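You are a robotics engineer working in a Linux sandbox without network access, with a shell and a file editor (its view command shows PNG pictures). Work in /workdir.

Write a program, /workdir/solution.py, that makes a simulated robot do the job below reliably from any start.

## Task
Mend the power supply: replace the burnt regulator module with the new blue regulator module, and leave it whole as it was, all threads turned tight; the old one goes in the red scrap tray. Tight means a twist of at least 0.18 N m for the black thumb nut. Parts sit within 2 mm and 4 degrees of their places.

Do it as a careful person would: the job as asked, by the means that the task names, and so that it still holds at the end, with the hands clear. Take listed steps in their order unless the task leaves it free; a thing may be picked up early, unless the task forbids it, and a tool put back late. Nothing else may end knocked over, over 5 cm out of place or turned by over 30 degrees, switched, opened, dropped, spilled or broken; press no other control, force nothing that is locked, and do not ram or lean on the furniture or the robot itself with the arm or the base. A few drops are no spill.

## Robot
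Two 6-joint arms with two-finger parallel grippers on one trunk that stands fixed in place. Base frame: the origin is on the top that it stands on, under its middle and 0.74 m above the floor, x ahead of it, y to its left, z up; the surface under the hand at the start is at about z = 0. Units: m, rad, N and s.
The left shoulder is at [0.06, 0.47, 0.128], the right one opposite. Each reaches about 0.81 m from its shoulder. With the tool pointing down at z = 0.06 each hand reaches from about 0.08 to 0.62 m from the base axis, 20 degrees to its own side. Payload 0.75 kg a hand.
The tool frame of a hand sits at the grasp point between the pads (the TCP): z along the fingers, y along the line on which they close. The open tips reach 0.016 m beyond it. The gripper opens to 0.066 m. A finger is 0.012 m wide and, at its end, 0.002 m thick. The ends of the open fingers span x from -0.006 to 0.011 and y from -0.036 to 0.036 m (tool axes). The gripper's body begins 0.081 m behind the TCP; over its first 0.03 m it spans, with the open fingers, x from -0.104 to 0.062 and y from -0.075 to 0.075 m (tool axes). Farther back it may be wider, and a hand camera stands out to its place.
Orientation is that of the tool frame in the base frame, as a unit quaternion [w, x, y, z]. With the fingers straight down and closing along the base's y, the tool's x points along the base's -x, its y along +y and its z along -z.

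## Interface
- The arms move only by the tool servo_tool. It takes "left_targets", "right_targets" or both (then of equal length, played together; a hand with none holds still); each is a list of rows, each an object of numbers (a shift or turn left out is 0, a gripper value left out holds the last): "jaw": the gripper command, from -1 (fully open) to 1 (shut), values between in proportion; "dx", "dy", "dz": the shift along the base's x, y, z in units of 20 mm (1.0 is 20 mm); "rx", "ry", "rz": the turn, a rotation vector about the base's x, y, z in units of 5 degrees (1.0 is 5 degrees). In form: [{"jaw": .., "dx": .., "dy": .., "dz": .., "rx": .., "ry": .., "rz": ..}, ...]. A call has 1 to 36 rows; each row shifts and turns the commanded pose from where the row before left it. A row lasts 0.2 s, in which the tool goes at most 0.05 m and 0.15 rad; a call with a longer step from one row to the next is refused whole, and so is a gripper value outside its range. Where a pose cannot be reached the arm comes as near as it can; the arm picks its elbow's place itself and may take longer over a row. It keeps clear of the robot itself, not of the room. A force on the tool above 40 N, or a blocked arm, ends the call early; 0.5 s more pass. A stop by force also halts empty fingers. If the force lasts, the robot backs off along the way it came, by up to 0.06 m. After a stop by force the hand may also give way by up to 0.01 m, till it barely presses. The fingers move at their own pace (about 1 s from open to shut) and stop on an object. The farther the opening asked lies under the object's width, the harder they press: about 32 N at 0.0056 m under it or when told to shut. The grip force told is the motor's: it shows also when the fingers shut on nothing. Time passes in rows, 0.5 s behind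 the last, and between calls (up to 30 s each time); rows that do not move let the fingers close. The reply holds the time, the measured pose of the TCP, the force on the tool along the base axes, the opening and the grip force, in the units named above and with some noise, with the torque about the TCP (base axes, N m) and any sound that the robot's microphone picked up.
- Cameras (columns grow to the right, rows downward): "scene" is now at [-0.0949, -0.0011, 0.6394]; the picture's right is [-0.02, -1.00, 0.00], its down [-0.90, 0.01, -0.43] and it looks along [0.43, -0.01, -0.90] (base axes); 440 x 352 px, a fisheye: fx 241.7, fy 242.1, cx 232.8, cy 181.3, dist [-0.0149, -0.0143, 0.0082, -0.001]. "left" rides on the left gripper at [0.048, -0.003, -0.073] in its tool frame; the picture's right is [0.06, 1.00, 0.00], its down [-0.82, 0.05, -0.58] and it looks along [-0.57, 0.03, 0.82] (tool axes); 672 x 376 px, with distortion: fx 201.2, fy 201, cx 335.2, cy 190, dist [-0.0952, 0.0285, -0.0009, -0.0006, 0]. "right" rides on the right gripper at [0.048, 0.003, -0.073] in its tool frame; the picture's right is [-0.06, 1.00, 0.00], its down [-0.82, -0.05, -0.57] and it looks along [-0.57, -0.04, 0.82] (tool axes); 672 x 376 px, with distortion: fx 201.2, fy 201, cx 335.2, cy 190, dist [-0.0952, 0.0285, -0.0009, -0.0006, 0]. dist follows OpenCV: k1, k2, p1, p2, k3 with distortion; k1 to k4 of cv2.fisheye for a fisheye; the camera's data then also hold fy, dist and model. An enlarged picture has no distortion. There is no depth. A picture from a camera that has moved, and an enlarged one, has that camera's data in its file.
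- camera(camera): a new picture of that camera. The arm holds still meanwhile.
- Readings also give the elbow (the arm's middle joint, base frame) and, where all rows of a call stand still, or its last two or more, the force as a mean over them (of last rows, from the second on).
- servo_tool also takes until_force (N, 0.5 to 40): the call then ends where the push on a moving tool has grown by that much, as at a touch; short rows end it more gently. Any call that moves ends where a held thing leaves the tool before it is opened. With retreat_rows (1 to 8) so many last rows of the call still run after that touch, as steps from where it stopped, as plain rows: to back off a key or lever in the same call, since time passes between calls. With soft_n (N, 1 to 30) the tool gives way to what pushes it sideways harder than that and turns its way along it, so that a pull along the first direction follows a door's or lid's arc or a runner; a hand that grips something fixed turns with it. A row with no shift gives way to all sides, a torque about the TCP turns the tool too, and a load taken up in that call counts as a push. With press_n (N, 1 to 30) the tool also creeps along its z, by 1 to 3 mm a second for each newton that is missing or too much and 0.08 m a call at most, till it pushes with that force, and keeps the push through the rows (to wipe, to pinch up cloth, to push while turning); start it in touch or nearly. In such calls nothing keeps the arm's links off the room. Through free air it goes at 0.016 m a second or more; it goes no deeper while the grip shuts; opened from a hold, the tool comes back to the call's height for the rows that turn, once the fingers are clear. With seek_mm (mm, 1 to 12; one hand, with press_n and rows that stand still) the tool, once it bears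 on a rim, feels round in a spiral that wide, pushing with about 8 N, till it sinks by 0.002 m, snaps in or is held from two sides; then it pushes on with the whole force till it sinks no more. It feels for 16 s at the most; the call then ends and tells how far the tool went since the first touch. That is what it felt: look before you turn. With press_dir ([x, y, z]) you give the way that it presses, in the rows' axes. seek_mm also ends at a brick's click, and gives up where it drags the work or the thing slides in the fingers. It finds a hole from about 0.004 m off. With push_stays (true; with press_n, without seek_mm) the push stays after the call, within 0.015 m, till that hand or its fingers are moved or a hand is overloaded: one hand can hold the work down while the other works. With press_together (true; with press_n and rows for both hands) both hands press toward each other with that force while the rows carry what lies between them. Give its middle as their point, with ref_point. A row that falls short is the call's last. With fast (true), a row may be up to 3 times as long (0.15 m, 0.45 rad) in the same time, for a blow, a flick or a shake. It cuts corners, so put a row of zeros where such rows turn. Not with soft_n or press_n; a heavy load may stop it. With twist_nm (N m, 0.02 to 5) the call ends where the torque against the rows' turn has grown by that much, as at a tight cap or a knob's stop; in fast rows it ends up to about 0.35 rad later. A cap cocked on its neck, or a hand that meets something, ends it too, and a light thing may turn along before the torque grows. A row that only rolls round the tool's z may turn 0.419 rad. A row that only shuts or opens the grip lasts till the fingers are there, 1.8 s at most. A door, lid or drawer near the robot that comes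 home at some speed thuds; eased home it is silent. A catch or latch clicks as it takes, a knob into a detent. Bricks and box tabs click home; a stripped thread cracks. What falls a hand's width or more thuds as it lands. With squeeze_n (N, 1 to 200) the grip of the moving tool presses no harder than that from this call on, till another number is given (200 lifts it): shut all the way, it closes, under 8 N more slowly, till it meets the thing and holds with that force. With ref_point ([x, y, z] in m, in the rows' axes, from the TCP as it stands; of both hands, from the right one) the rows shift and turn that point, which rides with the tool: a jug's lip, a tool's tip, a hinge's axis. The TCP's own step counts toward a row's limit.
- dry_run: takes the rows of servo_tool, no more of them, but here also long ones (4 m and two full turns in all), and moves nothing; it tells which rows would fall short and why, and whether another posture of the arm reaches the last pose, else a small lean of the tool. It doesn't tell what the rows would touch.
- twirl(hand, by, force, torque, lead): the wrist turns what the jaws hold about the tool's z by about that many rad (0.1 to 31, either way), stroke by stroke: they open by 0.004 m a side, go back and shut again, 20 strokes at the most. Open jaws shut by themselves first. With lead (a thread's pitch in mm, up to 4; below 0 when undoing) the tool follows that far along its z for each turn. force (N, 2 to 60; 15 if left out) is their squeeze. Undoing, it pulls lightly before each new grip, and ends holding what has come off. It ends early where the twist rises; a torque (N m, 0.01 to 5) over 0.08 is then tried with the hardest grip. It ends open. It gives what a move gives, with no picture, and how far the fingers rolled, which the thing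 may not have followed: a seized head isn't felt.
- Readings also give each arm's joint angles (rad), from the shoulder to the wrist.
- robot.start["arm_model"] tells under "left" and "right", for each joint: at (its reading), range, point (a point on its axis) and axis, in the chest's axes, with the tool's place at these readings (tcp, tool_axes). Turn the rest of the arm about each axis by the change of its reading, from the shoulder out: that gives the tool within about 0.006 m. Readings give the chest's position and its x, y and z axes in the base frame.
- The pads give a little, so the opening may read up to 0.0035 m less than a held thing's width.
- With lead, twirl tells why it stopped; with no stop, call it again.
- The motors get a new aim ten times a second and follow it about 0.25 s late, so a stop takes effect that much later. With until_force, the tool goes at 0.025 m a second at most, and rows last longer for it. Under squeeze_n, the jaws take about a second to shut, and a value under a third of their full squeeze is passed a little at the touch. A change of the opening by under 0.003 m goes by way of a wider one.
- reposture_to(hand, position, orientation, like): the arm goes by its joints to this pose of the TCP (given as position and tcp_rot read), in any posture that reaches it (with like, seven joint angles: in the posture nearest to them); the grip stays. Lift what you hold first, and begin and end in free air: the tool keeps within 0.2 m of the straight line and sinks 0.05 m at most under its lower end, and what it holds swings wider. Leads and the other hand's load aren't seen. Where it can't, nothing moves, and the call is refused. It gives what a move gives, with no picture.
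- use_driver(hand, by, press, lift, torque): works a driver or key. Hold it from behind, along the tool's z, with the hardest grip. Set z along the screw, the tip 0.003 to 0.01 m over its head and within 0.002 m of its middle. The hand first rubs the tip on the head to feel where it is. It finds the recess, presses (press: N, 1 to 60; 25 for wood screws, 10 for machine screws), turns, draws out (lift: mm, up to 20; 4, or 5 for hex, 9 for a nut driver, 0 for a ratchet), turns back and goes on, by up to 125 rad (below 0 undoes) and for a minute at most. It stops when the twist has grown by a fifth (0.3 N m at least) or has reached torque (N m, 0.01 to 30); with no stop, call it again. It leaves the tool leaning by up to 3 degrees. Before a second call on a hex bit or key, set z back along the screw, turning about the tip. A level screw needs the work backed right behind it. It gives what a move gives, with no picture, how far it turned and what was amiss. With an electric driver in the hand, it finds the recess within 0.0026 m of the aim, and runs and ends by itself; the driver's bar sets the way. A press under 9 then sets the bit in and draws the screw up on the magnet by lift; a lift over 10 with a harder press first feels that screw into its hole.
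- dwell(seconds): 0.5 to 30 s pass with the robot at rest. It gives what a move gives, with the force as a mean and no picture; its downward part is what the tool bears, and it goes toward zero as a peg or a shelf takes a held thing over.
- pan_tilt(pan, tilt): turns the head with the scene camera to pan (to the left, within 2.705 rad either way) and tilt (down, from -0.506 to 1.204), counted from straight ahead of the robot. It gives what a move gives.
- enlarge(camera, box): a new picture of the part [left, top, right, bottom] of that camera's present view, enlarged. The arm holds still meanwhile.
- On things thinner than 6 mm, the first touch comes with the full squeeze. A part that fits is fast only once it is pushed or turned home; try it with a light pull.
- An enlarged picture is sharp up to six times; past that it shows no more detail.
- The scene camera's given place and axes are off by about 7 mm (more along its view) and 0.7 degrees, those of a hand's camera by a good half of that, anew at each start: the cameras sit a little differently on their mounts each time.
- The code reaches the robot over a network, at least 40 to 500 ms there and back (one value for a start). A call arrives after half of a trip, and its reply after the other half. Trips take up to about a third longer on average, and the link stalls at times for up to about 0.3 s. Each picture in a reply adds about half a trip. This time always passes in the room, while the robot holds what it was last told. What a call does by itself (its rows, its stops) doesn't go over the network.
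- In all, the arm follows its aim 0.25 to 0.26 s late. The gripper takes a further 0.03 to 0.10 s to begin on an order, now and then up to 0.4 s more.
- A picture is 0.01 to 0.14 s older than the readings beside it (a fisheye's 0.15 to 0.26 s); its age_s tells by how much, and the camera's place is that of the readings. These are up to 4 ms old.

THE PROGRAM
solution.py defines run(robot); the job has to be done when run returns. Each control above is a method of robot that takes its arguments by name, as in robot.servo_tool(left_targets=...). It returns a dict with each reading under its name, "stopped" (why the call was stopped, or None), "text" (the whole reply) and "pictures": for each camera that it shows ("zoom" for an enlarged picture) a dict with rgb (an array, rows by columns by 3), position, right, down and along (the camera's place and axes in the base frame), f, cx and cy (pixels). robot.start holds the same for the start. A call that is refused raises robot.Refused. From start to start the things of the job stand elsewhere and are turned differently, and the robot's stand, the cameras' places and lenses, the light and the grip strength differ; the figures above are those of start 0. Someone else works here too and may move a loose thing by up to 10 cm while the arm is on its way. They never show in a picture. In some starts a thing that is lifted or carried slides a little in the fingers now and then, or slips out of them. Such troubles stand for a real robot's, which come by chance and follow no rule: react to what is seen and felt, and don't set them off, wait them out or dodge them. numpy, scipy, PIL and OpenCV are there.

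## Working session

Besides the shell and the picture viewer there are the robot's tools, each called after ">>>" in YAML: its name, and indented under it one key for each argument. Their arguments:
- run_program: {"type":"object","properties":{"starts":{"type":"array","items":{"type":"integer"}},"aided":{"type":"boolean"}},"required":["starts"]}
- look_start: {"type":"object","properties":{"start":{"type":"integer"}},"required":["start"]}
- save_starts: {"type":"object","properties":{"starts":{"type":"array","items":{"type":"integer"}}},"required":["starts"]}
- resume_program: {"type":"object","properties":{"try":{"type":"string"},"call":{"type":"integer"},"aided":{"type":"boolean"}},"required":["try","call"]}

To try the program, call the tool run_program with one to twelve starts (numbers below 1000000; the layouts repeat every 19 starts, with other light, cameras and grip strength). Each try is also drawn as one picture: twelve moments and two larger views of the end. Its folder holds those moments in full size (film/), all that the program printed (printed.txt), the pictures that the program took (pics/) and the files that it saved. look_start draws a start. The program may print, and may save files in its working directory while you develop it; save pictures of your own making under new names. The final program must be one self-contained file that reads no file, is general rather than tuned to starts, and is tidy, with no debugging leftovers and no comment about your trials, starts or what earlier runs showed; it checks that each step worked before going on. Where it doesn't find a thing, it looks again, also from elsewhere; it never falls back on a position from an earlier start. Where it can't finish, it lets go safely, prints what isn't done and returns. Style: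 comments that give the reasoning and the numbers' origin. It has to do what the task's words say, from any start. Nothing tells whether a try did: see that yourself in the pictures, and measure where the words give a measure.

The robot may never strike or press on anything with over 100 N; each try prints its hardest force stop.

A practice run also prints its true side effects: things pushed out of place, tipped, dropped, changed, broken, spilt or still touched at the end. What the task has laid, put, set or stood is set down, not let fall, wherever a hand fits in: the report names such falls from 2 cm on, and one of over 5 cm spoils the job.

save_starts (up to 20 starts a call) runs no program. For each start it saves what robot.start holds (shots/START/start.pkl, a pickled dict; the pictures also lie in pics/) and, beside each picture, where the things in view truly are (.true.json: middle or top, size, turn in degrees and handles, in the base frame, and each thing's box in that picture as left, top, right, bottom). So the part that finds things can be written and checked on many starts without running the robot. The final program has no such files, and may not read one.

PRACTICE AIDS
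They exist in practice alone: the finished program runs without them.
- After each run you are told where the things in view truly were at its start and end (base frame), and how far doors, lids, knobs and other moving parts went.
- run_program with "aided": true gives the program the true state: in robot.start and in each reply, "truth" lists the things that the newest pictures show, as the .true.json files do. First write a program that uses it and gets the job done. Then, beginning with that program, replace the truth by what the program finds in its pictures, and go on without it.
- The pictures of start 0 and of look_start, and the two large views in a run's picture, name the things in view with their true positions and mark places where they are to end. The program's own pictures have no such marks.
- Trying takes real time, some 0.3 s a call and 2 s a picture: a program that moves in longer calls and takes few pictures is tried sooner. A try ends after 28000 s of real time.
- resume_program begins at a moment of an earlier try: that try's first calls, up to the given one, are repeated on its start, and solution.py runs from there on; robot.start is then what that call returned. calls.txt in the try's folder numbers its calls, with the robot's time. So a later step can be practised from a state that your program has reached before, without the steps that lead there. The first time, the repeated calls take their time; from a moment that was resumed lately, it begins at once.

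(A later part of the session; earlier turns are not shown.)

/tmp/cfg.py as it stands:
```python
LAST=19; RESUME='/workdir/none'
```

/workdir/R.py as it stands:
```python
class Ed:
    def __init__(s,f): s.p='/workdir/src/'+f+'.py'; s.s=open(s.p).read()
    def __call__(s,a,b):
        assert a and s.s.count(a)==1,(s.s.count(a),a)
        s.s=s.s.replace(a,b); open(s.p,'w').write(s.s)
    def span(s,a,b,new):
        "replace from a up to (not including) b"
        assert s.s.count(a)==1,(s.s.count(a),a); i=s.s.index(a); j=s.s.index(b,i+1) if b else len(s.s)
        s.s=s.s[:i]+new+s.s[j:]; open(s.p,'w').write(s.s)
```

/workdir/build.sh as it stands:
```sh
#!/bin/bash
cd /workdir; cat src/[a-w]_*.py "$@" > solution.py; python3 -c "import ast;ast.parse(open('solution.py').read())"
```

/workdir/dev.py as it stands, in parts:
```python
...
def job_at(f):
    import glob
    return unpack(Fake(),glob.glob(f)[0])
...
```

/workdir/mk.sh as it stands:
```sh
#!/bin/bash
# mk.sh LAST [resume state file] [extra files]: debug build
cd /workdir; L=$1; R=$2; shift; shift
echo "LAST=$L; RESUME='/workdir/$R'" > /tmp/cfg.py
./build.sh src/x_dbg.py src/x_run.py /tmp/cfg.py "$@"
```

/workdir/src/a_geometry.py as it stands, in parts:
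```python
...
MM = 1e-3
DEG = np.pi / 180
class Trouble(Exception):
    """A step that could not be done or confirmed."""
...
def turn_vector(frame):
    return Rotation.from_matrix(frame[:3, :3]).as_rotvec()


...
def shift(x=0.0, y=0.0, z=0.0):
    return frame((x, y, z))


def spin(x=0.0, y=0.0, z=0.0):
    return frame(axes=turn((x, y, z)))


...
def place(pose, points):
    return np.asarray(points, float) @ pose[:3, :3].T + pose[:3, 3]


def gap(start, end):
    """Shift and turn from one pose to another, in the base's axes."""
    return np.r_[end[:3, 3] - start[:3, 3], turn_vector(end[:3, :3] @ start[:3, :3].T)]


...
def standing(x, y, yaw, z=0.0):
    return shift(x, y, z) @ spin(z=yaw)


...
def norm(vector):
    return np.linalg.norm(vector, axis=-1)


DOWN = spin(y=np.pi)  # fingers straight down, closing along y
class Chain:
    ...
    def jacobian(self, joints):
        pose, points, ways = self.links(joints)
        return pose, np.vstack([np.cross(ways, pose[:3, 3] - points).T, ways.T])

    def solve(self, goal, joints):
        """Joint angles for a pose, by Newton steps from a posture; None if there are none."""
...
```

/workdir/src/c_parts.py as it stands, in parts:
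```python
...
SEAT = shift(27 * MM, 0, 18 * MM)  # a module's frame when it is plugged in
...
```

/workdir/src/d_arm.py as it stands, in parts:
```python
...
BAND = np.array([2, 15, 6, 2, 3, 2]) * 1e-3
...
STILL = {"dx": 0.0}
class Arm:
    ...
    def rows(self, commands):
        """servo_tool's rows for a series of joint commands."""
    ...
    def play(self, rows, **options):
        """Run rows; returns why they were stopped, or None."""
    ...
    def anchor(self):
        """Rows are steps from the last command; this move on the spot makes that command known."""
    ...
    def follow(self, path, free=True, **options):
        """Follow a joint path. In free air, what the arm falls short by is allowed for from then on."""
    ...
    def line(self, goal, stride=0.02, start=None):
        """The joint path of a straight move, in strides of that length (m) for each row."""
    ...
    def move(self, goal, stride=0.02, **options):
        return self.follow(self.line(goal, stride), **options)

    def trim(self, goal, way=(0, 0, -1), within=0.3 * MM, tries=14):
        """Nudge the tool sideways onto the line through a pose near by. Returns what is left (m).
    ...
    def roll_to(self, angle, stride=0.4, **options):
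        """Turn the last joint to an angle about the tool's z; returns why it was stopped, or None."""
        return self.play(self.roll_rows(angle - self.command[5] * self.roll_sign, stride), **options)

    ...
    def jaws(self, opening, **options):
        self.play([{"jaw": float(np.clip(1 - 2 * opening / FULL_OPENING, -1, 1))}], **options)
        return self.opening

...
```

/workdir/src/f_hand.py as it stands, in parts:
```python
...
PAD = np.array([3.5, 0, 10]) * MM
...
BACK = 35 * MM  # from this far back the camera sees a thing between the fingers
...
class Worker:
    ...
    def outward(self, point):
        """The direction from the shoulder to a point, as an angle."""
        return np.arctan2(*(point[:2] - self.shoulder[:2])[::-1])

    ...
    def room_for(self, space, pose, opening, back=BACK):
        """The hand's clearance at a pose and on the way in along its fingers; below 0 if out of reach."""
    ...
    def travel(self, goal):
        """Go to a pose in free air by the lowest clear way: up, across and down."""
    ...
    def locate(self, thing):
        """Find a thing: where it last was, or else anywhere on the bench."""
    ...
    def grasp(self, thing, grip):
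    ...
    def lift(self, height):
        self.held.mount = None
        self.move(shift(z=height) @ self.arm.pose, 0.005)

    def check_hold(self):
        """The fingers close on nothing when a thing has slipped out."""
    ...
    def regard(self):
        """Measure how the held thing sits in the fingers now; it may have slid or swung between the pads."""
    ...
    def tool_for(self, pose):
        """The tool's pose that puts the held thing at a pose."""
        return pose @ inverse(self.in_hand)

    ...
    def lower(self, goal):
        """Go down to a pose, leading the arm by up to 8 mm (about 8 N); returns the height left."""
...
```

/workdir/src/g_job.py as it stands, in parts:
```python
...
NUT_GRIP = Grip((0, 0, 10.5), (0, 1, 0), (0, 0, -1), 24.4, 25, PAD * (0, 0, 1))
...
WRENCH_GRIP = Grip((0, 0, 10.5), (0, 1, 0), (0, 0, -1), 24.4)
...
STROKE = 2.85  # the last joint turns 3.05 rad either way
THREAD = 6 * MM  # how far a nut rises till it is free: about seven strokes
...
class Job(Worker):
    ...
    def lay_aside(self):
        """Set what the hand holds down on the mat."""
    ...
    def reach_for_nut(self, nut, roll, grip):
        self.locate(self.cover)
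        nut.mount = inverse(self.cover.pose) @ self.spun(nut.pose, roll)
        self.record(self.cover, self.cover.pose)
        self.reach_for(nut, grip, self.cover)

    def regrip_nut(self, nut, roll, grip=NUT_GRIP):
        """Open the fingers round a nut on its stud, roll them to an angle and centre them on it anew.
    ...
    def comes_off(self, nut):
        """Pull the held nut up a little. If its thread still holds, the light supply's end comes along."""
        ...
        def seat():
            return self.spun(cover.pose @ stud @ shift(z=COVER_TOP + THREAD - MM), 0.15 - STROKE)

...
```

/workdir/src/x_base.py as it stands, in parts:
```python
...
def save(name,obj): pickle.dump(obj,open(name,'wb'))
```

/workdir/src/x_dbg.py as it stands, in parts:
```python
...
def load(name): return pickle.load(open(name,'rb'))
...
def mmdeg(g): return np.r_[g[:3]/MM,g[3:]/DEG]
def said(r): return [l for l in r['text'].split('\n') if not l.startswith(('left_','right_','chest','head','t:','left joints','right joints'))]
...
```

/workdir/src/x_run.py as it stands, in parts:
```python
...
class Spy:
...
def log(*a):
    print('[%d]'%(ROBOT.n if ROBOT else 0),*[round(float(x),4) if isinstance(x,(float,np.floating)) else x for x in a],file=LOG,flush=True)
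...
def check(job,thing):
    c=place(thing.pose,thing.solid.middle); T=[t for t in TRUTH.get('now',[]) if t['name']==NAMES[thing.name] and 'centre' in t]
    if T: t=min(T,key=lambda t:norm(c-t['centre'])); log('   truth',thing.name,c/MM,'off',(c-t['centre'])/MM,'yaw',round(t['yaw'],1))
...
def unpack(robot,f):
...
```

```bash
cd /workdir && cat > src/x_e40.py <<'E'
def run(robot):
    global ROBOT,LOG
    LOG=open('log.txt','w'); ROBOT=robot=Spy(robot); job=unpack(robot,RESUME); arm=job.arm
    space=job.space(); out=[]
    spots=job.spots(space,0.07,np.array([.3,.25,0]))
    n=0
    for spot in spots[:60:12]:
      for way in (0,1.57,3.14,-1.57,0.8,-2.3):
        if n>=7: break
        for roll in (0,3.14,1.57,-1.57):
            T=standing(*spot[:2],job.outward(spot)+way,0.02)@spin(y=0.6)@DOWN@spin(z=roll)
            if job.room_for(space,T,0.01)>0.008 and abs(T[2,1])<.1: break
        else: continue
        n+=1
        job.travel(T@shift(z=-BACK)); arm.jaws(0); job.move(T)
        seq=[]
        for k in list(range(0,10))+[7,5,3,0]:
            job.move(shift(z=-0.003*k)@T,0.003,free=False); arm.play([STILL]*3)
            seq.append((arm.command,arm.reading,arm.force,arm.torque)); log(way,k,mmdeg(gap(T,arm.pose)),arm.force,arm.torque)
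        out.append(seq); job.move(T@shift(z=-BACK))
    save('press.pkl',dict(out=out,chain=arm.chain.__dict__))
E
./mk.sh 19 runs/044_start4/state02.pkl src/x_e40.py
```

```text
(no output)
```

>>> resume_program:
  try: "044_start4"
  call: 114
  aided: true

```text
start 4: the program crashed; ended at 242 s after 22 calls; force stops 1, the hardest at 42 N; side effects: none; picture: runs/045_start4/film.png
truly, at the start (base frame, m): power supply chassis middle [0.262, 0.079, 0.042], turned -67.0 degrees; power supply cover middle [0.262, 0.079, 0.053], turned -67.0 degrees; blue regulator module middle [0.398, 0.037, 0.01], turned -116.0 degrees; black thumb nut middle [0.239, 0.132, 0.079], turned -67.0 degrees; black thumb nut middle [0.285, 0.025, 0.079], turned -67.0 degrees; red scrap tray top [0.405, 0.245, 0.004], turned -22.0 degrees; serial card middle [0.298, -0.127, 0.044], turned -90.0 degrees; video card middle [0.266, -0.127, 0.044], turned -90.0 degrees; processor card middle [0.33, -0.127, 0.044], turned -90.0 degrees; memory card middle [0.234, -0.127, 0.044], turned -90.0 degrees; sound card middle [0.362, -0.127, 0.044], turned -90.0 degrees; program card middle [0.394, -0.127, 0.044], turned -90.0 degrees; pink card holder middle [0.315, -0.127, 0.018], turned -90.0 degrees; spacer sleeve middle [0.452, -0.078, 0.046], turned 90.0 degrees; spacer sleeve middle [0.452, -0.124, 0.046], turned 90.0 degrees; pink module holder middle [0.285, 0.265, 0.011], turned -90.0 degrees
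truly, at the end (base frame, m): power supply chassis middle [0.264, 0.076, 0.042], turned -88.0 degrees; power supply cover middle [0.264, 0.076, 0.053], turned -88.0 degrees; blue regulator module middle [0.398, 0.037, 0.01], turned -116.0 degrees; black thumb nut middle [0.262, 0.134, 0.079], turned -87.0 degrees; black thumb nut middle [0.267, 0.018, 0.079], turned -88.0 degrees; red scrap tray top [0.405, 0.245, 0.004], turned -22.0 degrees; pink module holder middle [0.285, 0.265, 0.011], turned -90.0 degrees; red scrap tray middle [0.405, 0.245, 0.014], turned 158.0 degrees; power supply leaflet middle [0.581, 0.287, 0.133], turned -89.0 degrees; holding bar middle [0.34, -0.423, 0.018], turned -90.0 degrees; pink bar rest middle [0.34, -0.423, 0.007], turned -90.0 degrees; video card middle [0.266, -0.127, 0.044], turned -90.0 degrees; serial card middle [0.298, -0.127, 0.044], turned -90.0 degrees; memory card middle [0.234, -0.127, 0.044], turned -90.0 degrees; processor card middle [0.33, -0.127, 0.044], turned -90.0 degrees; sound card middle [0.362, -0.127, 0.044], turned -90.0 degrees
Traceback (most recent call last):
  File "solution.py", line 2177, in run
    job.move(shift(z=-0.003*k)@T,0.003,free=False); arm.play([STILL]*3)
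    ~~~~~~~~^^^^^^^^^^^^^^^^^^^^^^^^^^^^^^^^^^^^^^
  File "solution.py", line 1084, in move
    self.go(self.arm.line(goal, stride), **options)
    ~~~~~~~^^^^^^^^^^^^^^^^^^^^^^^^^^^^^^^^^^^^^^^^
  File "solution.py", line 1081, in go
    raise Trouble(f"the hand was stopped: {stopped}")
<run_path>.Trouble: the hand was stopped: stopped in row 9 (left hand): the force on the tool passed its limit at 42 N (the readings are from after the stop); the commanded pose is now the measured one
```

```bash
cd /workdir && ./L 045; sed -n 110,140p runs/045_start4/calls.txt | cut -c1-250
```

```text
[114] travel 2 16 1
[119] -2.3 0 [0.59 0.43 0. 0.12 0.06 0.01] [-4.2 1.8 2.3] [0.08 0.06 0.1 ]
[121] -2.3 1 [ 0.59 0.6 -3.61 0.15 0.19 0.15] [ 0.3 -0.2 3.1] [0.11 0.03 0.11]
[123] -2.3 2 [ 1.08 0.47 -5.42 0.28 0.01 -0.08] [-2.7 -0.8 12. ] [0.09 0.03 0.1 ]
[125] -2.3 3 [ 0.97 0.45 -5.62 0.19 -0.29 0.1 ] [-10.5 -0.6 21.9] [0.12 0.11 0.14]
[127] -2.3 4 [ 1.17 0.13 -5.42 0.15 -0.72 0.31] [-1.1 -0.2 0.3] [-0.02 -0.04 -0.07]
[129] -2.3 5 [ 2.76 1.51 -5.42 -0.03 -1.31 0.68] [-2.5 -0.8 5.7] [0.05 0.05 0.1 ]
[131] -2.3 6 [ 2.95 1.57 -5.63 -0.09 -1.82 0.6 ] [-5.3 -2.6 15.5] [0.19 0.04 0.19]
[133] -2.3 7 [ 3.54 1.55 -5.83 -0.09 -2.2 0.57] [-13.1 -2.5 24.8] [0.26 0.08 0.23]
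[135] -2.3 8 [ 3.95 1.64 -5.93 -0.07 -2.46 0.78] [-20.6 1.6 32.9] [0.04 0.16 0.08]
[136] !! servo_tool [] stopped in row 9 (left hand): the force on the tool passed its limit at 42 N (the readings are from after the stop); the commanded pose is now the measured one
110 195.7 s servo_tool
111 198.7 s servo_tool
112 200.1 s servo_tool
113 201.2 s servo_tool
114 201.5 s enlarge
115 206.2 s servo_tool
116 208.0 s servo_tool
117 209.8 s servo_tool
118 211.1 s servo_tool
119 212.5 s servo_tool
120 214.0 s servo_tool
121 215.5 s servo_tool
122 216.7 s servo_tool
123 218.2 s servo_tool
124 219.7 s servo_tool
125 221.1 s servo_tool
126 222.8 s servo_tool
127 224.7 s servo_tool
128 226.6 s servo_tool
129 228.0 s servo_tool
130 230.1 s servo_tool
131 231.5 s servo_tool
132 233.8 s servo_tool
133 235.2 s servo_tool
134 237.7 s servo_tool
135 239.1 s servo_tool
136 241.7 s servo_tool
```

```bash
cd /workdir && cat > src/x_e40.py <<'E'
def run(robot):
    global ROBOT,LOG
    LOG=open('log.txt','w'); ROBOT=robot=Spy(robot); job=unpack(robot,RESUME); arm=job.arm
    space=job.space(); out=[]
    spots=job.spots(space,0.05,np.array([.3,.25,0]))
    n=0; done=set()
    for spot in spots[:200:7]:
      for way in (0,1.57,3.14,-1.57,0.8,-2.3):
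        if n>=5 or way in done: continue
        for roll in (0,3.14,1.57,-1.57):
            T=standing(*spot[:2],job.outward(spot)+way,0.02)@spin(y=0.6)@DOWN@spin(z=roll)
            if job.room_for(space,T,0.01)>0.006 and abs(T[2,1])<.1: break
        else: continue
        n+=1; done.add(way)
        job.travel(T@shift(z=-BACK)); arm.jaws(0); job.move(T)
        seq=[]
        for k in list(range(0,9))+[6,4,2,0]:
            try: job.move(shift(z=-0.002*k)@T,0.003,free=False)
            except Trouble: arm.anchor(); break
            s=said(arm.reply); F=arm.force; arm.play([STILL]*3)
            seq.append((arm.command,arm.reading,arm.force,arm.torque)); log(way,k,mmdeg(gap(T,arm.pose)),F,arm.force,arm.torque,s,said(arm.reply))
        out.append(seq); job.move(T@shift(z=-BACK)); arm.anchor()
        save('press.pkl',dict(out=out,chain=arm.chain.__dict__))
E
./mk.sh 19 runs/044_start4/state02.pkl src/x_e40.py
```

```text
(no output)
```

>>> resume_program:
  try: "044_start4"
  call: 114
  aided: true

```text
start 4: the program ran to its end; ended at 395 s after 123 calls; force stops 3, the hardest at 47 N; side effects: none; picture: runs/046_start4/film.png
truly, at the start (base frame, m): power supply chassis middle [0.262, 0.079, 0.042], turned -67.0 degrees; power supply cover middle [0.262, 0.079, 0.053], turned -67.0 degrees; blue regulator module middle [0.398, 0.037, 0.01], turned -116.0 degrees; black thumb nut middle [0.239, 0.132, 0.079], turned -67.0 degrees; black thumb nut middle [0.285, 0.025, 0.079], turned -67.0 degrees; red scrap tray top [0.405, 0.245, 0.004], turned -22.0 degrees; serial card middle [0.298, -0.127, 0.044], turned -90.0 degrees; video card middle [0.266, -0.127, 0.044], turned -90.0 degrees; processor card middle [0.33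, -0.127, 0.044], turned -90.0 degrees; memory card middle [0.234, -0.127, 0.044], turned -90.0 degrees; sound card middle [0.362, -0.127, 0.044], turned -90.0 degrees; program card middle [0.394, -0.127, 0.044], turned -90.0 degrees; pink card holder middle [0.315, -0.127, 0.018], turned -90.0 degrees; spacer sleeve middle [0.452, -0.078, 0.046], turned 90.0 degrees; spacer sleeve middle [0.452, -0.124, 0.046], turned 90.0 degrees; pink module holder middle [0.285, 0.265, 0.011], turned -90.0 degrees
truly, at the end (base frame, m): power supply chassis middle [0.264, 0.076, 0.042], turned -88.0 degrees; power supply cover middle [0.264, 0.076, 0.053], turned -88.0 degrees; blue regulator module middle [0.398, 0.037, 0.01], turned -116.0 degrees; black thumb nut middle [0.262, 0.134, 0.079], turned -87.0 degrees; black thumb nut middle [0.267, 0.018, 0.079], turned -88.0 degrees; red scrap tray top [0.405, 0.245, 0.004], turned -22.0 degrees; pink module holder middle [0.285, 0.265, 0.011], turned -90.0 degrees; holding bar middle [0.34, -0.423, 0.018], turned -90.0 degrees; red scrap tray middle [0.405, 0.245, 0.014], turned 158.0 degrees; pink bar rest middle [0.34, -0.423, 0.007], turned -90.0 degrees; video card middle [0.266, -0.127, 0.044], turned -90.0 degrees; serial card middle [0.298, -0.127, 0.044], turned -90.0 degrees; memory card middle [0.234, -0.127, 0.044], turned -90.0 degrees; processor card middle [0.33, -0.127, 0.044], turned -90.0 degrees; sound card middle [0.362, -0.127, 0.044], turned -90.0 degrees; program card middle [0.394, -0.127, 0.044], turned -90.0 degrees
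```

```bash
cd /workdir && cat runs/046*/log.txt | sed 's/  */ /g' | cut -c1-400
```

```text
[114] travel 2 16 7
[119] -1.57 0 [-0.73 1.17 -1.02 0.08 0.12 -0.03] [-0.6 0.1 2.6] [-0.8 0.6 0.8] [0.02 0.08 0.1 ] [] []
[121] -1.57 1 [ 0.17 1.16 -2.82 0.28 -0.08 0.26] [-4.2 3.2 2.2] [-3.7 2.9 2. ] [0.07 0.09 0.08] [] []
[123] -1.57 2 [ 1.07 -0.35 -5.33 -0.05 -0.19 0.2 ] [-3.1 2. 3.3] [-4.1 0.8 6.2] [ 0.02 0.01 -0.01] [] []
[125] -1.57 3 [ 0.97 -0.39 -5.42 0.29 -0.35 -0.52] [ 1.6 -3.9 12. ] [ 1.4 -5.6 13.4] [0.18 0.1 0.16] [] []
[127] -1.57 4 [ 0.97 -0.39 -5.52 0.29 -0.3 -0.68] [-0.6 -4. 16. ] [-2. -4.2 15.4] [0.16 0.1 0.12] [] []
[129] -1.57 5 [ 0.97 -0.39 -5.52 0.22 -0.67 -0.03] [-3.5 -4.4 19.9] [-7.1 -3.2 20.4] [ 0.06 0.08 -0.02] [] []
[131] -1.57 6 [ 0.87 -0.39 -5.62 0.2 -0.87 0.08] [-6.6 -2.9 21.4] [-6.7 -2.8 22.5] [0.15 0.13 0.15] [] []
[133] -1.57 7 [ 0.88 -0.5 -5.62 0.33 -1.04 0.03] [-7.4 -2.8 23.4] [-8.2 -2.9 25. ] [0.16 0.18 0.15] [] []
[135] -1.57 8 [ 0.88 -0.51 -5.72 0.42 -1.11 -0.07] [-11.5 -2.2 29.9] [-12.4 -1.8 31.2] [0.18 0.14 0.11] [] []
[137] -1.57 6 [ 0.88 -0.5 -5.52 0.46 -0.8 0.02] [-12.6 2.4 19.7] [-12.2 3.6 19.5] [ 0. -0.01 -0.09] [] []
[139] -1.57 4 [ 1.08 -0.48 -5.42 0.33 -0.45 0.05] [-9.1 3. 10.6] [-8.3 2.9 12.1] [-0.01 -0.04 -0.08] [] []
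[141] -1.57 2 [ 1.66 0.16 -4.93 -0.11 -0.05 0.07] [-0.9 -0.2 -4.1] [-0.1 0.8 -3.9] [ 0.01 -0.03 0. ] [] []
[143] -1.57 0 [ 1.57 0.36 -1.22 0.03 -0.28 0.18] [-0.1 1. -5.2] [-0.5 0.6 -4.1] [-0.1 -0.13 -0.1 ] [] []
[145] travel 3 16 10
[150] -2.3 0 [-1.28 0.9 -0.81 0.12 0.13 0.31] [-1. 0. 3.6] [-1.1 -0.5 1.8] [0.05 0.05 0.13] [] []
[152] -2.3 1 [-0.3 1.28 -3.02 0.15 0.03 0.3 ] [-0.7 -1.4 3. ] [ 0.7 -1.6 3.2] [0.11 0.05 0.11] [] []
[154] -2.3 2 [-0.6 1.36 -5.03 0.14 0.03 0.29] [-0.3 0.9 2.7] [-1.1 -0.9 3.2] [0.13 0.04 0.14] [] []
[156] -2.3 3 [-0.21 1.25 -5.54 0.01 -0.16 0.49] [-6.8 -1.6 11.3] [-6.3 0.1 12.5] [0.04 0.07 0.11] [] []
[158] -2.3 4 [-0.31 1.23 -5.64 0.05 -0.41 0.6 ] [-10.8 1.4 17.8] [-9.7 0.6 18.3] [0.01 0.04 0.1 ] [] []
[160] -2.3 5 [-0.31 1.22 -5.74 0.08 -0.51 0.59] [-16.1 -0.9 23.1] [-17.2 -1.3 24.9] [0.11 0.13 0.15] [] []
[161] !! servo_tool [] stopped in row 4 (left hand): the force on the tool passed its limit at 47 N (the readings are from after the stop); the commanded pose is now the measured one
[164] travel 3 28 5
[169] 0 0 [-0.43 -0.06 -1. -0.04 0.23 -0.07] [ 0.4 -1.1 2.3] [0.8 0.2 1.8] [ 0.04 0.09 -0.04] ['stops so far: 1, the hardest at 47 N'] ['stops so far: 1, the hardest at 47 N']
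[171] 0 1 [-0.14 0.64 -2.4 -0.01 0.22 0.03] [ 0.9 -0.7 2.6] [0.9 0.5 3. ] [ 0.08 0.19 -0.01] ['stops so far: 1, the hardest at 47 N'] ['stops so far: 1, the hardest at 47 N']
[173] 0 2 [-0.54 0.84 -5. -0.01 0.22 0.03] [ 1.6 -0.5 2.3] [0.9 0.6 2. ] [ 0.07 0.14 -0.04] ['stops so far: 1, the hardest at 47 N'] ['stops so far: 1, the hardest at 47 N']
[175] 0 3 [-0.74 0.94 -5.3 -0.01 0.22 0.03] [ 1.7 -0.1 9.2] [2.2 0.7 9.7] [ 0. 0.09 -0.03] ['stops so far: 1, the hardest at 47 N'] ['stops so far: 1, the hardest at 47 N']
[177] 0 4 [-0.74 0.84 -5.3 -0.01 0.22 0.03] [ 2. 1.2 15. ] [ 1.8 0.9 16.1] [ 0.05 0.12 -0.01] ['stops so far: 1, the hardest at 47 N'] ['stops so far: 1, the hardest at 47 N']
[179] 0 5 [-0.84 0.74 -5.4 -0.01 0.22 0.03] [ 3.3 -0.9 22.1] [ 2.7 -0.9 23.4] [ 0.09 0.25 -0.03] ['stops so far: 1, the hardest at 47 N'] ['stops so far: 1, the hardest at 47 N']
[181] 0 6 [-0.84 0.74 -5.4 -0.03 0.08 0.04] [ 2.3 -1.3 24.9] [ 2. -1.4 25.4] [ 0.13 0.25 -0.04] ['stops so far: 1, the hardest at 47 N'] ['stops so far: 1, the hardest at 47 N']
[183] 0 7 [-0.84 0.74 -5.5 -0.03 0.08 0.04] [-0.3 1. 31.7] [-0.1 1.1 32.3] [ 0.07 0.31 -0.03] ['stops so far: 1, the hardest at 47 N'] ['stops so far: 1, the hardest at 47 N']
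[185] 0 8 [-0.84 0.74 -5.5 -0.03 0.08 0.04] [-0.8 0.8 33.5] [-0.6 0.9 35.7] [ 0.09 0.31 -0.02] ['stops so far: 1, the hardest at 47 N'] ['stops so far: 1, the hardest at 47 N']
[187] 0 6 [-0.84 0.84 -5.4 -0.03 0.08 0.04] [-1.6 -0.6 26.4] [-1.2 -0.1 26.8] [ 0.08 0.15 -0.04] ['stops so far: 1, the hardest at 47 N'] ['stops so far: 1, the hardest at 47 N']
[189] 0 4 [-0.83 0.74 -5.3 0.17 0.42 0.11] [-8.8 3.3 13.7] [-7.6 3.1 14.1] [0. 0.13 0.02] ['stops so far: 1, the hardest at 47 N'] ['stops so far: 1, the hardest at 47 N']
[191] 0 2 [ 1.36 0.04 -4.4 0. 0.08 0.15] [-1.4 1.5 -2.9] [-0.8 0.3 -3.8] [ 0. -0.07 0. ] ['stops so far: 1, the hardest at 47 N'] ['stops so far: 1, the hardest at 47 N']
[193] 0 0 [-0.13 0.65 -0.3 0.17 0.41 0.12] [ 3.5 -1.3 -4.1] [ 3.1 -0.5 -3. ] [-0.1 -0.14 0.04] ['stops so far: 1, the hardest at 47 N'] ['stops so far: 1, the hardest at 47 N']
[195] travel 3 16 10
[200] 0.8 0 [-1.24 -0.63 -1.34 -0.08 0.38 -0.13] [-0.7 -0.1 0.9] [-1.2 0.2 0.3] [ 0.09 -0.12 0.01] ['stops so far: 1, the hardest at 47 N'] ['stops so far: 1, the hardest at 47 N']
[202] 0.8 1 [-1.54 -0.63 -2.04 -0.11 0.37 -0.24] [-0.3 0.1 2.3] [-0.7 0.1 1.7] [ 0.02 0.08 -0.05] ['stops so far: 1, the hardest at 47 N'] ['stops so far: 1, the hardest at 47 N']
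[204] 0.8 2 [-1.85 -0.54 -3.93 -0.17 0.59 -0.26] [-0.1 0.2 1.5] [-0.6 0.4 2.5] [ 0. 0.16 -0.07] ['stops so far: 1, the hardest at 47 N'] ['stops so far: 1, the hardest at 47 N']
[206] 0.8 3 [-1.06 -0.24 -5.43 -0.39 0.42 -0.29] [0.7 0.7 6.6] [ 1.3 0.2 10. ] [ 0.03 0.11 -0.07] ['stops so far: 1, the hardest at 47 N'] ['stops so far: 1, the hardest at 47 N']
[208] 0.8 4 [-1.07 -0.14 -5.53 -0.47 0.4 -0.16] [ 1.4 1.8 17.2] [ 2.9 2.2 18.2] [-0.02 0.3 -0.19] ['stops so far: 1, the hardest at 47 N'] ['stops so far: 1, the hardest at 47 N']
[210] 0.8 5 [-1.07 -0.15 -5.54 -0.41 0.45 0.08] [-2. 4.2 22. ] [-1.9 3.4 22.6] [-0.1 0.19 -0.04] ['stops so far: 1, the hardest at 47 N'] ['stops so far: 1, the hardest at 47 N']
[212] 0.8 6 [-1.07 -0.14 -5.63 -0.47 0.4 -0.16] [-1.3 4.2 25.3] [-0.7 3.3 28.8] [-0.01 0.28 -0.03] ['stops so far: 1, the hardest at 47 N'] ['stops so far: 1, the hardest at 47 N']
[214] 0.8 7 [-1.17 -0.15 -5.64 -0.55 0.27 -0.12] [ 0.3 5. 31.9] [ 1.1 4. 32.2] [-0.07 0.46 -0.15] ['stops so far: 1, the hardest at 47 N'] ['stops so far: 1, the hardest at 47 N']
[215] !! servo_tool [] stopped in row 5 (left hand): the force on the tool passed its limit at 42 N (the readings are from after the stop); the commanded pose is now the measured one
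[218] travel 3 16 2
[223] 1.57 0 [-0.55 0.41 -0.83 0.11 0.38 -0.19] [ 1. -0.2 2.1] [ 0.8 -1. 3.8] [ 0.1 0.09 -0.09] ['stops so far: 2, the hardest at 47 N'] ['stops so far: 2, the hardest at 47 N']
[225] 1.57 1 [-0.75 0.2 -2.92 0.15 0.28 -0.08] [ 1. -0.7 2.6] [1.3 1. 2.7] [ 0.09 0.11 -0.1 ] ['stops so far: 2, the hardest at 47 N'] ['stops so far: 2, the hardest at 47 N']
[227] 1.57 2 [-0.87 0.51 -4.51 0.17 0.5 -0.35] [0.8 0.7 2.3] [-0.6 0.5 2.3] [ 0.09 0.12 -0.09] ['stops so far: 2, the hardest at 47 N'] ['stops so far: 2, the hardest at 47 N']
[229] 1.57 3 [-0.58 0.51 -5.21 -0.04 0.37 -0.28] [ 1.8 -0.1 7.4] [1.6 1.8 9.9] [ 0.06 0.09 -0.06] ['stops so far: 2, the hardest at 47 N'] ['stops so far: 2, the hardest at 47 N']
[231] 1.57 4 [-0.59 0.51 -5.21 -0.13 0.47 -0.14] [ 4.1 3.7 18.4] [ 4. 4.1 20.8] [ 0.06 0.15 -0.13] ['stops so far: 2, the hardest at 47 N'] ['stops so far: 2, the hardest at 47 N']
[233] 1.57 5 [-0.59 0.51 -5.31 -0.13 0.47 -0.14] [ 7.1 7.2 29.3] [ 6.9 8.2 29.4] [ 0.18 0.27 -0.22] ['stops so far: 2, the hardest at 47 N'] ['stops so far: 2, the hardest at 47 N']
[234] !! servo_tool [] stopped in row 4 (left hand): the force on the tool passed its limit at 41 N (the readings are from after the stop); the commanded pose is now the measured one
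```

```bash
cd /workdir && ./L 041_start1 490 | grep -av "truth the chassis" | head -90; ./L 034_start0 455 | head -50
```

```text
[491] fit the chassis 259 0.78 0.62 [ 0.46 -0.95 -0.01 -0.13 -0.08 -0.02]
[494] fit the new module 179 0.83 0.53 [ 0.86 -0.6 -0.13 -0.72 -1.11 0.11]
[494] in hand the new module [-2.86 -0.09 3.54 0.28 1.69 -0.53]
[494] truth the new module [390.32 85.27 54.32] off [-12.68 0.27 -0.68] yaw -26.0
[496] fit the chassis 319 0.84 0.6 [ 0.14 0.48 0.09 -0.07 -0.06 0.06]
[499] fit the new module 182 0.85 0.55 [-0.06 -0.11 0.17 -0.16 0.06 0.02]
[499] in hand the new module [-2.79 -0.09 3.4 0.16 1.71 -0.65]
[499] truth the new module [389.45 84.54 53.57] off [-12.55 0.54 -0.43] yaw -26.0
[505] hover [-0.03 -0.12 14.52 -0.03 -0.23 0.12]
[506] plug -6 [-0.3 -1.33 7.99 -0.33 0.03 -0.25] [ 1.4 -1.9 3. ]
[507] plug -3 [ 0.53 -1.91 7.06 -0.49 -0.36 -0.36] [-0.3 0. 6.5]
[508] plug 0 [ 1.07 -2.1 7.01 -0.51 -0.65 -0.46] [-0.2 -0.5 10.1]
[509] plug 3 [ 1.94 -2.11 6.88 -0.96 -0.69 -0.22] [-0.9 1.1 9.7]
[510] plug 6 [ 3.21 -2.61 6.69 -1.22 -1.05 -0.37] [ 0.9 0.7 13. ]
[511] plug 9 [ 3.59 -3.01 6.54 -1.37 -1.36 -0.52] [-2.7 3.3 14.9]
[515] fit the new module 181 0.84 0.57 [-0.18 -0.01 0.01 0. 0.24 -0.01]
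[515] in hand the new module [-2.77 -0.08 3.38 0.06 1.49 -0.7 ]
[515] truth the new module [388.38 82.23 56.37] off [-12.62 -0.77 -0.63] yaw -26.0
[516] hover [ 0.14 0.18 14.29 -0.18 -0.21 0.11]
[517] plug -6 [-0.81 -0.06 6.99 -0.03 -0.11 0.15] [ 0.6 -0.9 3.8]
[518] plug -3 [-0.92 -0.25 6.32 0.02 -0.25 -0.05] [-2.3 1.8 7.9]
[519] plug 0 [-0.58 -0.45 6.04 -0.08 -0.52 -0.29] [-4.4 2.6 11.5]
[520] plug 3 [ 0.44 -0.78 5.95 -0.4 -0.59 -0.52] [-4.4 3.9 12.3]
[521] plug 6 [ 1.16 -0.85 3.47 -0.64 -0.73 -0.19] [-3.8 2.5 11.2]
[522] plug 9 [ 1.96 -1.15 2.59 -0.78 -0.87 -0.23] [-2.2 2.6 11.9]
[523] plug 12 [ 2.74 -1.64 1.61 -0.97 -1.29 -0.23] [-1.6 2.9 13.6]
[524] plug 15 [ 3.39 -1.97 0.04 -1.23 -1.26 -0.57] [-2.7 2.7 15.6]
[525] plug 18 [ 3.75 -2.15 -0.07 -1.28 -1.52 -0.54] [-5.7 7.8 19.6]
[526] plug 21 [ 3.83 -2.36 -0.27 -1.36 -1.67 -0.79] [-6.4 8.1 22.3]
[527] truth the new module [388.83 85.75 40.76] off [-14.17 1.75 -2.24] yaw -27.0
[531] fit the chassis 366 0.81 0.78 [-0.09 -0.36 0.15 -0.04 0.03 -0.09]
[533] fit the new module 190 0.72 0.7 [ 0.04 -1.09 -0.35 0.22 0.07 -0.03]
[533] fit the new module 159 0.6 0.71 [-0.64 -0.76 -3.26 0.08 0.07 -0.19]
[533] seated [ 0.5 -0.97 -0.35 0.17 0.15 -0.03]
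[533] ===== 8 put the cover on 914.9 cpu 49.6114
[533] travel 4 17 18
[537] fit the chassis 829 0.92 0.8 [-0.6 0.55 -0.03 0.12 -0.03 0.2 ]
[537] travel 1 16 14
[540] fit cover (312, 312, [-0.18, -0.31, 0.04, 0.08, 0.17, -0.01]))
[540] truth the cover [380.86 438.77 45.66] off [-13.14 -0.23 1.66] yaw -27.0
[541] travel 5 25 10
[544] fit cover (197, 197, [-0.52, 0.45, -0.87, -0.06, 0.17, 0.01]))
[544] truth the cover [380.5 439.27 44.78] off [-13.5 0.27 0.78] yaw -27.0
[546] at [-0.81 0.47 0.08 0.11 -0.16 -0.1 ]
[548] grasp the cover 0.0134 32.3
[551] fit cover (161, 161, [-0.1 , -0.32, 0.43, 0.07, -0.25, -0.02]))
[551] in hand the cover [-0.72 -0.15 -0.35 -0.23 -0.05 0.02]
[551] truth the cover [380.25 438.95 83.27] off [-12.75 -0.05 1.27] yaw -27.0
[551] travel 6 13 3
[552] !! servo_tool [] stopped in row 13 (left hand): the held thing left the tool; the commanded pose is now the measured one
[552] TROUBLE the cover slipped out of the fingers 7 ['y", line 1926, in put_cover_on', 'tion.py", line 1214, in locate', 'ion.py", line 1204, in inspect', 'tion.py", line 1060, in travel', 
[553] travel 1 12 18
[557] fit the chassis 730 0.9 0.81 [ 0.14 -0.15 -0.02 0.07 -0.01 -0.11]
[557] travel 1 9 18
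[593] survey 10
[593] candidate the cover 0.5 [547.02 139.08 44.25]
[593] travel 1 13 18
[596] fit cover None
[596] fit cover None
[596] travel 1 20 18
[599] fit cover None
[599] fit cover None
[599] candidate the cover 0.42 [378.41 396.54 44.25]
[599] travel 1 13 18
[602] fit cover (312, 312, [ 0.53, -4.11, 1.27, 0.07, -0.2 , 5.7 ]))
[602] truth the cover [378.75 392.35 45.52] off [-12.25 0.35 1.52] yaw -19.0
[603] travel 5 21 12
[606] fit cover (198, 198, [-1.15, -0.08, -0.45, -0.4 , 0.48, -0.02]))
[606] truth the cover [378.04 392.64 45.06] off [-12.96 0.64 1.06] yaw -19.0
[610] at [-0.12 0.38 -0.03 -0.12 0.17 -0.15]
[612] grasp the cover 0.0133 33.5
[615] fit cover (162, 162, [ 0.12, 1.12, 0.14, 0.21, -0.16, 0.02]))
[615] in hand the cover [-0.13 -0.24 -1.21 -0.15 -0.14 0.2 ]
[615] truth the cover [377.23 394.18 81.44] off [-12.77 0.18 0.44] yaw -19.0
[615] travel 7 13 3
[618] fit the chassis 908 0.8 0.78 [ 3.03 -0.84 0.07 0.02 -0.02 -0.06]
[618] fit the chassis 935 0.82 0.78 [ 0.54 -0.65 0.06 0.02 -0.02 0.76]
[618] travel 7 13 10
[621] fit cover (161, 161, [ 0.3 , -0.12, 0.11, -0.08, -0.22, 0.08]))
[621] in hand the cover [-0.06 -0.26 -1.34 -0.17 -0.38 0.12]
[621] truth the cover [363.7 91.75 143.53] off [-13.3 -0.25 -0.47] yaw -25.0
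[624] fit cover (162, 162, [-0.2 , 0.01, -0.09, -0. , 0.14, 0.01]))
[624] in hand the cover [-0.09 -0.24 -1.24 -0.11 -0.25 0.12]
[624] truth the cover [365.09 91.77 76.15] off [-12.91 -0.23 -0.85] yaw -26.0
[628] hover [-0.23 -0.1 20.18 -0.03 0.01 -0.05]
[629] down [ 1.37 -1.42 13.26 -1.03 -0.84 -0.07] [-0.8 -0.5 20.2]
[630] down [ 1.67 -1.72 13.23 -1.46 -1.22 -0.07] [-0.3 0.1 22.5]
[631] down [ 1.76 -2.14 13. -1.98 -1.46 -0.07] [-1.2 1.6 24. ]
[635] fit cover (163, 163, [-2.46, 2.76, 0.49, 1.78, 1.59, 0.18]))
[635] fit cover (163, 163, [-2.46, 2.76, 0.49, 1.78, 1.59, 0.18]))
[462] fit the new module 196 0.85 0.61 [ 0.17 -0.25 0.17 -0.38 -0.25 -0.02]
[462] in hand the new module [ 0.42 0.08 0.55 -0.2 0.19 -0.33]
[462] truth the new module [321.81 63.64 49.47] off [ 6.81 8.64 -1.53] yaw -41.0
[464] fit the chassis 240 0.76 0.64 [-0.22 0.16 -0.14 0.04 -0.05 0.01]
[464] truth the chassis [298.13 77.14 41.27] off [ 7.13 8.14 -0.73] yaw -41.0
[474] plug 8 [-0.74 -0.51 8.01 -0. -0.05 0.13] [-0.7 -0.9 2.1] []
[475] plug 5 [ 0.22 -0.78 5.9 -0.06 -0.03 -0.4 ] [-1.2 -0.2 6.2] []
[476] plug 2 [ 0.66 -1.07 5.54 -0.43 -0.14 0.08] [-4.8 4.3 10.8] []
[477] plug -1 [ 0.84 -1.19 4.97 -0.67 -0.54 -0.07] [-2.8 2.9 10.4] []
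[478] plug -4 [ 1.08 -1.4 3.27 -0.89 -0.87 -0.28] [-1. 2.1 10.2] []
[479] plug -7 [ 1.59 -1.64 2.35 -1.24 -0.84 -0.05] [-3.1 5.2 12.7] []
[480] !! servo_tool ['heard: snap'] None
[480] plug -10 [ 1.81 -2.01 -0.44 -1.12 -0.99 -0.23] [-6.5 6.2 15.5] ['heard: snap']
[482] fit the new module 210 0.89 0.69 [-1.01 0.9 -0.69 1.87 2.11 -0.03]
[482] in hand the new module [ 0.87 0.09 1.22 -0.17 -2.63 -0.28]
[482] truth the new module [323.85 61.6 39.6 ] off [ 7.85 7.6 -2.4 ] yaw -41.0
[483] truth the new module [322.08 63.66 40.48] off [ 6.08 9.66 -1.52] yaw -41.0
[485] travel 4 18 18
[489] fit the chassis 784 0.9 0.82 [ 0.94 -0.39 -0.02 -0.06 0.04 -0.04]
[489] truth the chassis [299.1 76.8 41.24] off [ 7.1 7.8 -0.76] yaw -41.0
[491] fit the new module 168 0.65 0.61 [ 1.92 -1.82 -0.01 0.02 0.01 0.71]
[491] seated [ 2.64 -0.16 -0. 0.01 0.02 0.71]
[491] ===== end 824.2 cpu 3.8891
```

```bash
cd /workdir && grep -a "pull" runs/03[5-9]*/log.txt runs/04[0-3]*/log.txt | sed 's/  */ /g; s/runs.//; s/.log.txt//' | cut -c1-130
```

```text
040_start1:[204] pull [-0.33 1.47 1.97 0.08 0.36 -0.1 ] [ 1.6 -1.4 -6.8]
040_start1:[205] pull [-0.23 1.37 3.77 0.08 0.37 -0.26] [ 4.8 -5.2 -3.8]
040_start1:[206] pull [-1.73 3.08 7.03 0.3 0.5 -0.35] [-2.7 2.4 -3.4]
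040_start1:[208] pulled 12.6091
040_start1:[296] pull [ 0.05 0.76 3.99 0.14 0.48 -0.67] [ 2.3 -5.7 -8.5]
040_start1:[297] pull [-0.87 3.44 8.23 0.55 0.91 -1.15] [-0.7 -0.4 -4.2]
040_start1:[299] pulled 14.2683
040_start2:[164] pull [-1.51 3.05 4.53 0.98 0.69 0.07] [ -0.8 2.8 -11.9]
040_start2:[165] pull [-1.49 3.15 4.84 1.14 0.72 -0.25] [ 0.3 1.2 -10.9]
040_start2:[166] pull [-1.48 3.77 5.92 1.29 0.9 -0.23] [ 0. 2.8 -14. ]
040_start2:[168] pulled 5.2655
040_start2:[178] pull [-1.21 1.8 6.08 0.7 0.34 -0.42] [ 0.2 -0.6 -4.5]
040_start2:[180] pulled 13.0768
040_start2:[253] pull [-2.55 1.2 2.28 0.35 1. -0.37] [ -2. -1. -15.5]
040_start2:[254] pull [-2.32 1.93 3.68 0.57 1.14 -0.41] [ 0.1 -3.1 -15.8]
040_start2:[255] pull [-2.78 1.93 5.77 0.79 1.28 -0.74] [ 0.1 -1. -17.1]
040_start2:[257] pulled 5.4135
040_start2:[267] pull [-2.73 2.56 2.05 0.79 0.88 -0.43] [ 0.1 -2.6 -17.1]
040_start2:[268] pull [-3.2 3.21 3.91 1.03 1.29 -1.07] [ -1.4 -1.6 -14.9]
040_start2:[269] pull [-3.26 3.63 6.39 1.31 1.51 -0.78] [ 2.2 -3.6 -15.5]
040_start2:[271] pulled 6.3845
040_start2:[301] pull [ 1.71 0.41 8.46 -0.95 -0.36 -0.04] [-0.8 -0.1 -4. ]
040_start2:[303] pulled 14.9605
041_start1:[205] pull [-0.8 1.6 7.95 0.51 0.35 0.16] [-6.8 7.1 -2.7]
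041_start1:[207] pulled 12.9026
041_start1:[290] pull [-0.44 1.28 4.93 0.34 0.46 0.41] [-0.4 -0.4 -4.3]
041_start1:[291] pull [-0.52 1.69 8.2 0.65 0.52 0. ] [ 0.1 -0.7 -4.5]
041_start1:[293] pulled 13.4648
```

```bash
cd /workdir && cat > t35.py <<'E'
from dev import *
for d in ('040_start1','040_start2','041_start1','044_start3','044_start4'):
    try: K=load('runs/%s/klog.pkl'%d); job=job_at('runs/%s/state02.pkl'%d)
    except Exception as e: print(d,e); continue
    ch=job.arm.chain; up=[];dn=[]
    for a,b in zip(K,K[1:]):
        if not b[4] or b[5]: continue
        dq=b[1]-a[1]; P,J=ch.jacobian(b[1])
        if abs(P[1,3])<1 and P[1,3]>-.2 and .006<abs(dq[1])<.08:
            tau=J.T@np.r_[b[2],b[3]]; (up if dq[1]*J[2,1]>0 else dn).append((tau[1]*np.sign(J[2,1]),b[2][2],abs(J[2,1])))
    for n,x in (('up',up),('down',dn)):
        x=np.array(x); print(d,n,len(x),'tau',np.percentile(x[:,0],[5,25,50,75,95]),'Fz',np.percentile(x[:,1],[5,25,50,75,95]),'lever',np.percentile(x[:,2],[5,95]))
E
python3 t35.py
```

```text
040_start1 [Errno 2] No such file or directory: 'runs/040_start1/klog.pkl'
040_start2 [Errno 2] No such file or directory: 'runs/040_start2/klog.pkl'
041_start1 [Errno 2] No such file or directory: 'runs/041_start1/klog.pkl'
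044_start3 up 7 tau [-2.16 -1.99 -1.7  -1.15  0.18] Fz [-4.32 -3.9  -3.4  -2.55  0.66] lever [0.28 0.55]
044_start3 down 19 tau [-2.63 -1.91 -0.24  1.29  2.91] Fz [-4.44 -3.3   0.6   3.    8.4 ] lever [0.28 0.57]
044_start4 up 10 tau [-1.84 -1.56 -1.2  -0.02  0.89] Fz [-4.22 -3.88 -2.85 -0.82  1.81] lever [0.33 0.56]
044_start4 down 23 tau [-1.62 -0.32  0.16  1.17  2.44] Fz [-4.02 -0.65  1.1   2.8   7.84] lever [0.29 0.53]
```

```bash
cd /workdir && python3 - <<'E'
import sys; sys.path.insert(0,'/workdir')
from R import Ed
r=Ed('d_arm')
r('''        self.force = np.array(reply[self.side + "_wrist_force"])
        self.twist = -np.array(reply[self.side + "_wrist_torque"]) @ pose[:3, 2]  # against a roll about z
        self.torque = np.array(reply[self.side + "_wrist_torque"])  #D
''','''        wrench = np.r_[reply[self.side + "_wrist_force"], reply[self.side + "_wrist_torque"]]
        self.twist = -wrench[3:] @ pose[:3, 2]  # against a roll about z
        # The upward force as the shoulder alone feels it: no other joint's friction shows in that.
        shoulder = self.chain.jacobian(self.reading)[1][:, 1]
        self.load = wrench @ shoulder / shoulder[2]
        self.force, self.torque = wrench[:3], wrench[3:]  #D
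''')
r('''    def relax(self):''','''    def push(self, change):
        """Add to the joints' commands as they stand, so that neither a trim nor a pressure is lost."""
        way = np.where(np.abs(change) > 7e-4, np.sign(change), self.way)
        command, self.way = self.command + change + 0.5 * (way - self.way) * BAND * (1, 0, 1, 1, 1, 1), way
        return self.play(self.rows([command]) + [STILL])

    def rising(self, joints):
        """The turn of the shoulder alone that raises the tool by a metre."""
        return np.eye(6)[1] / self.chain.jacobian(joints)[1][2, 1]

    def relax(self):''')
r=Ed('f_hand')
r('''    def go(self, path, **options):
        stopped = self.arm.follow(path, **options)
        self.check_hold()
        if stopped:
            raise Trouble(f"the hand was stopped: {stopped}")

    def move(self, goal, stride=0.01, **options):
        self.go(self.arm.line(goal, stride), **options)
''','''    def check(self, stopped):
        self.check_hold()
        if stopped:
            raise Trouble(f"the hand was stopped: {stopped}")

    def go(self, path, **options):
        self.check(self.arm.follow(path, **options))

    def move(self, goal, stride=0.01, **options):
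        self.go(self.arm.line(goal, stride), **options)

    def steer(self, line, rise):
        """Take a small step up or down the upright line through a pose, against the soft arm's drift from it."""
        pose, jacobian = self.arm.chain.jacobian(self.arm.joints)
        step = 0.6 * gap(pose, line)
        step[2] = rise
        self.check(self.arm.push(np.linalg.solve(jacobian, step)))
''')
r.span('    def lower(self, goal):','    def let_go','''    def lower(self, goal, force=5, entry=np.inf):
        """Go down to a pose in small steps till the hand bears on something with a force (N).

        Down to the entry of a close fit the shoulder moves alone: the other joints would scatter the
        tool by over a millimetre. Returns the height that is left.
        """
        arm, free, load, height = self.arm, None, 0, gap(goal, self.arm.pose)[2]
        for _ in range(30):
            if height > entry - 1.5 * MM and load < 3:
                self.check(arm.push(-STEP * arm.rising(arm.joints)))
            else:
                self.steer(goal, -STEP)
            free = arm.load if free is None else free
            load, height = arm.load - free, gap(goal, arm.pose)[2]
            log('down', mmdeg(gap(goal, arm.pose)), arm.force, arm.load)  #D
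            if arm.snapped or height < -6 * MM or load > (force if height < entry - 2.5 * MM else min(force, 14)):
                break
        return height

    def insert(self, pose, entry, force, went_in):
        """Put the held part into a close fit that begins at a height (m) over its pose.

        Where it catches, it is tried round about. went_in judges by the height that is left.
        """
        arm = self.arm
        for x, y in [(0, 0)] * 2 + [(1.6 * np.sin(angle), 1.6 * np.cos(angle)) for angle in np.array([0, 3, 1, 4, 2, 5]) * np.pi / 3]:
            self.move(shift(z=entry + 0.013) @ self.tool_for(pose), 0.006)
            slide = self.regard() and self.in_hand @ self.grip.pose
            if slide is None or norm(place(slide, PAD) - PAD) > 7 * MM or norm(turn_vector(slide)) > 12 * DEG:
                raise Trouble(f"{self.held.name} sits badly in the fingers")
            goal = self.tool_for(pose @ shift(x * MM, y * MM))
            entering = arm.line(shift(z=entry) @ goal)[-1]
            hover = arm.chain.pose(entering + 7 * MM * arm.rising(entering))
            self.move(hover, 0.003)
            arm.trim(hover, gap(hover, arm.chain.pose(entering))[:3], 0.25 * MM)
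            self.check_hold()
            log('hover', x, y, mmdeg(gap(goal, arm.pose)), arm.load)  #D
            if went_in(self.lower(goal, force, entry)):
                return
            self.move(shift(z=entry + 0.01) @ goal, 0.003, free=False)
        raise Trouble(f"{self.held.name} does not go into its place")

''')
r('''BACK = 35 * MM ''','''STEP = 2.5 * MM  # near contact: the arm presses 1 to 4 N harder for each millimetre
BACK = 35 * MM ''')
r=Ed('g_job')
r.span('    def comes_off(self, nut):','    def handle_grip','''    def comes_off(self, drag):
        """Pull the held nut up gently. drag is what the rising arm feels with nothing to pull on (N)."""
        arm, start = self.arm, self.arm.pose
        for _ in range(16):
            self.steer(start, STEP)
            log('pull', mmdeg(gap(start, arm.pose)), arm.force, arm.load, drag)  #D
            if arm.load < drag - 6:  # at about 8 N the supply's end would come along
                break
            if gap(start, arm.pose)[2] > 0.012:
                return True
        self.move(start, 0.003, free=False)
        return False

    def undo_nut(self, nut):
        arm = self.arm
        if nut.mount is not None:
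            self.reach_for_nut(nut, 1.0, WRENCH_GRIP)
            start = arm.pose
            self.move(shift(z=0.012) @ start, 0.003)
            drag = arm.load
            self.move(start, 0.003, free=False)
            self.grasp(nut, WRENCH_GRIP)
            self.check(arm.roll_to(0.2, 0.1))
            for _ in range(14):
                rise = self.regrip_nut(nut, STROKE)
                self.grasp(nut, NUT_GRIP)
                self.check(arm.roll_to(-STROKE))
                self.strokes[nut] += 1
                # A nut that is free must not be turned on or let go: it would topple off the stud.
                if (self.strokes[nut] >= 7 or rise > THREAD - 2 * MM) and self.comes_off(drag):
                    break
            else:
                raise Trouble("a thumb nut does not come off its stud")
            self.lift(0.015)
        if self.held:
            self.lay_aside()
        self.locate(nut)

''')
r('''        self.berths = []  # the poses on the mat that would do for the cover
''','''        self.berths = []  # the poses on the mat that would do for the cover
        self.strokes = dict.fromkeys(self.nuts, 0)  # how often each nut has been turned back
''')
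r.span('''
        def push(goal):''','''        self.move(shift(z=-3 * MM) @ arm.pose''','''        # The socket's rim stands 7 mm above the seat; its contacts snap home at about 12 N.
        self.insert(chassis.pose @ SEAT, 7 * MM, 25, lambda _: arm.snapped)
''')
r('''            self.insert(chassis.pose, 0.022, lambda goal: self.lower(goal) < 3.5 * MM)''','''            self.insert(chassis.pose, 0.0135, 5, lambda height: height < 3.5 * MM)''')
r('''        self.insert(seat(), 0.011, lambda goal: self.lower(goal) < 2.5 * MM)''','''        self.insert(seat(), 6 * MM, 5, lambda height: height < 3 * MM)''')
r=Ed('x_run')
r("'views','held','grip')}","'views','held','grip','strokes')}")
E
grep -n "def pack" -A3 src/x_run.py | cut -c1-200; ./mk.sh 19 runs/041_start1/state07.pkl
```

```text
27:def pack(job):
28-    ix=lambda t:None if t is None else job.things.index(t)
29-    d={k:v for k,v in job.__dict__.items() if k not in('robot','arm','things','chassis','cover','tray','new','old','nuts','bench','head','views','held','grip','strokes')}
30-    return dict(d=d,things=[{k:v for k,v in t.__dict__.items() if k in('pose','mount','front')} for t in job.things],heights=job.bench and job.bench.heights,head=job.head and vd(job.head),views=[vd
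```

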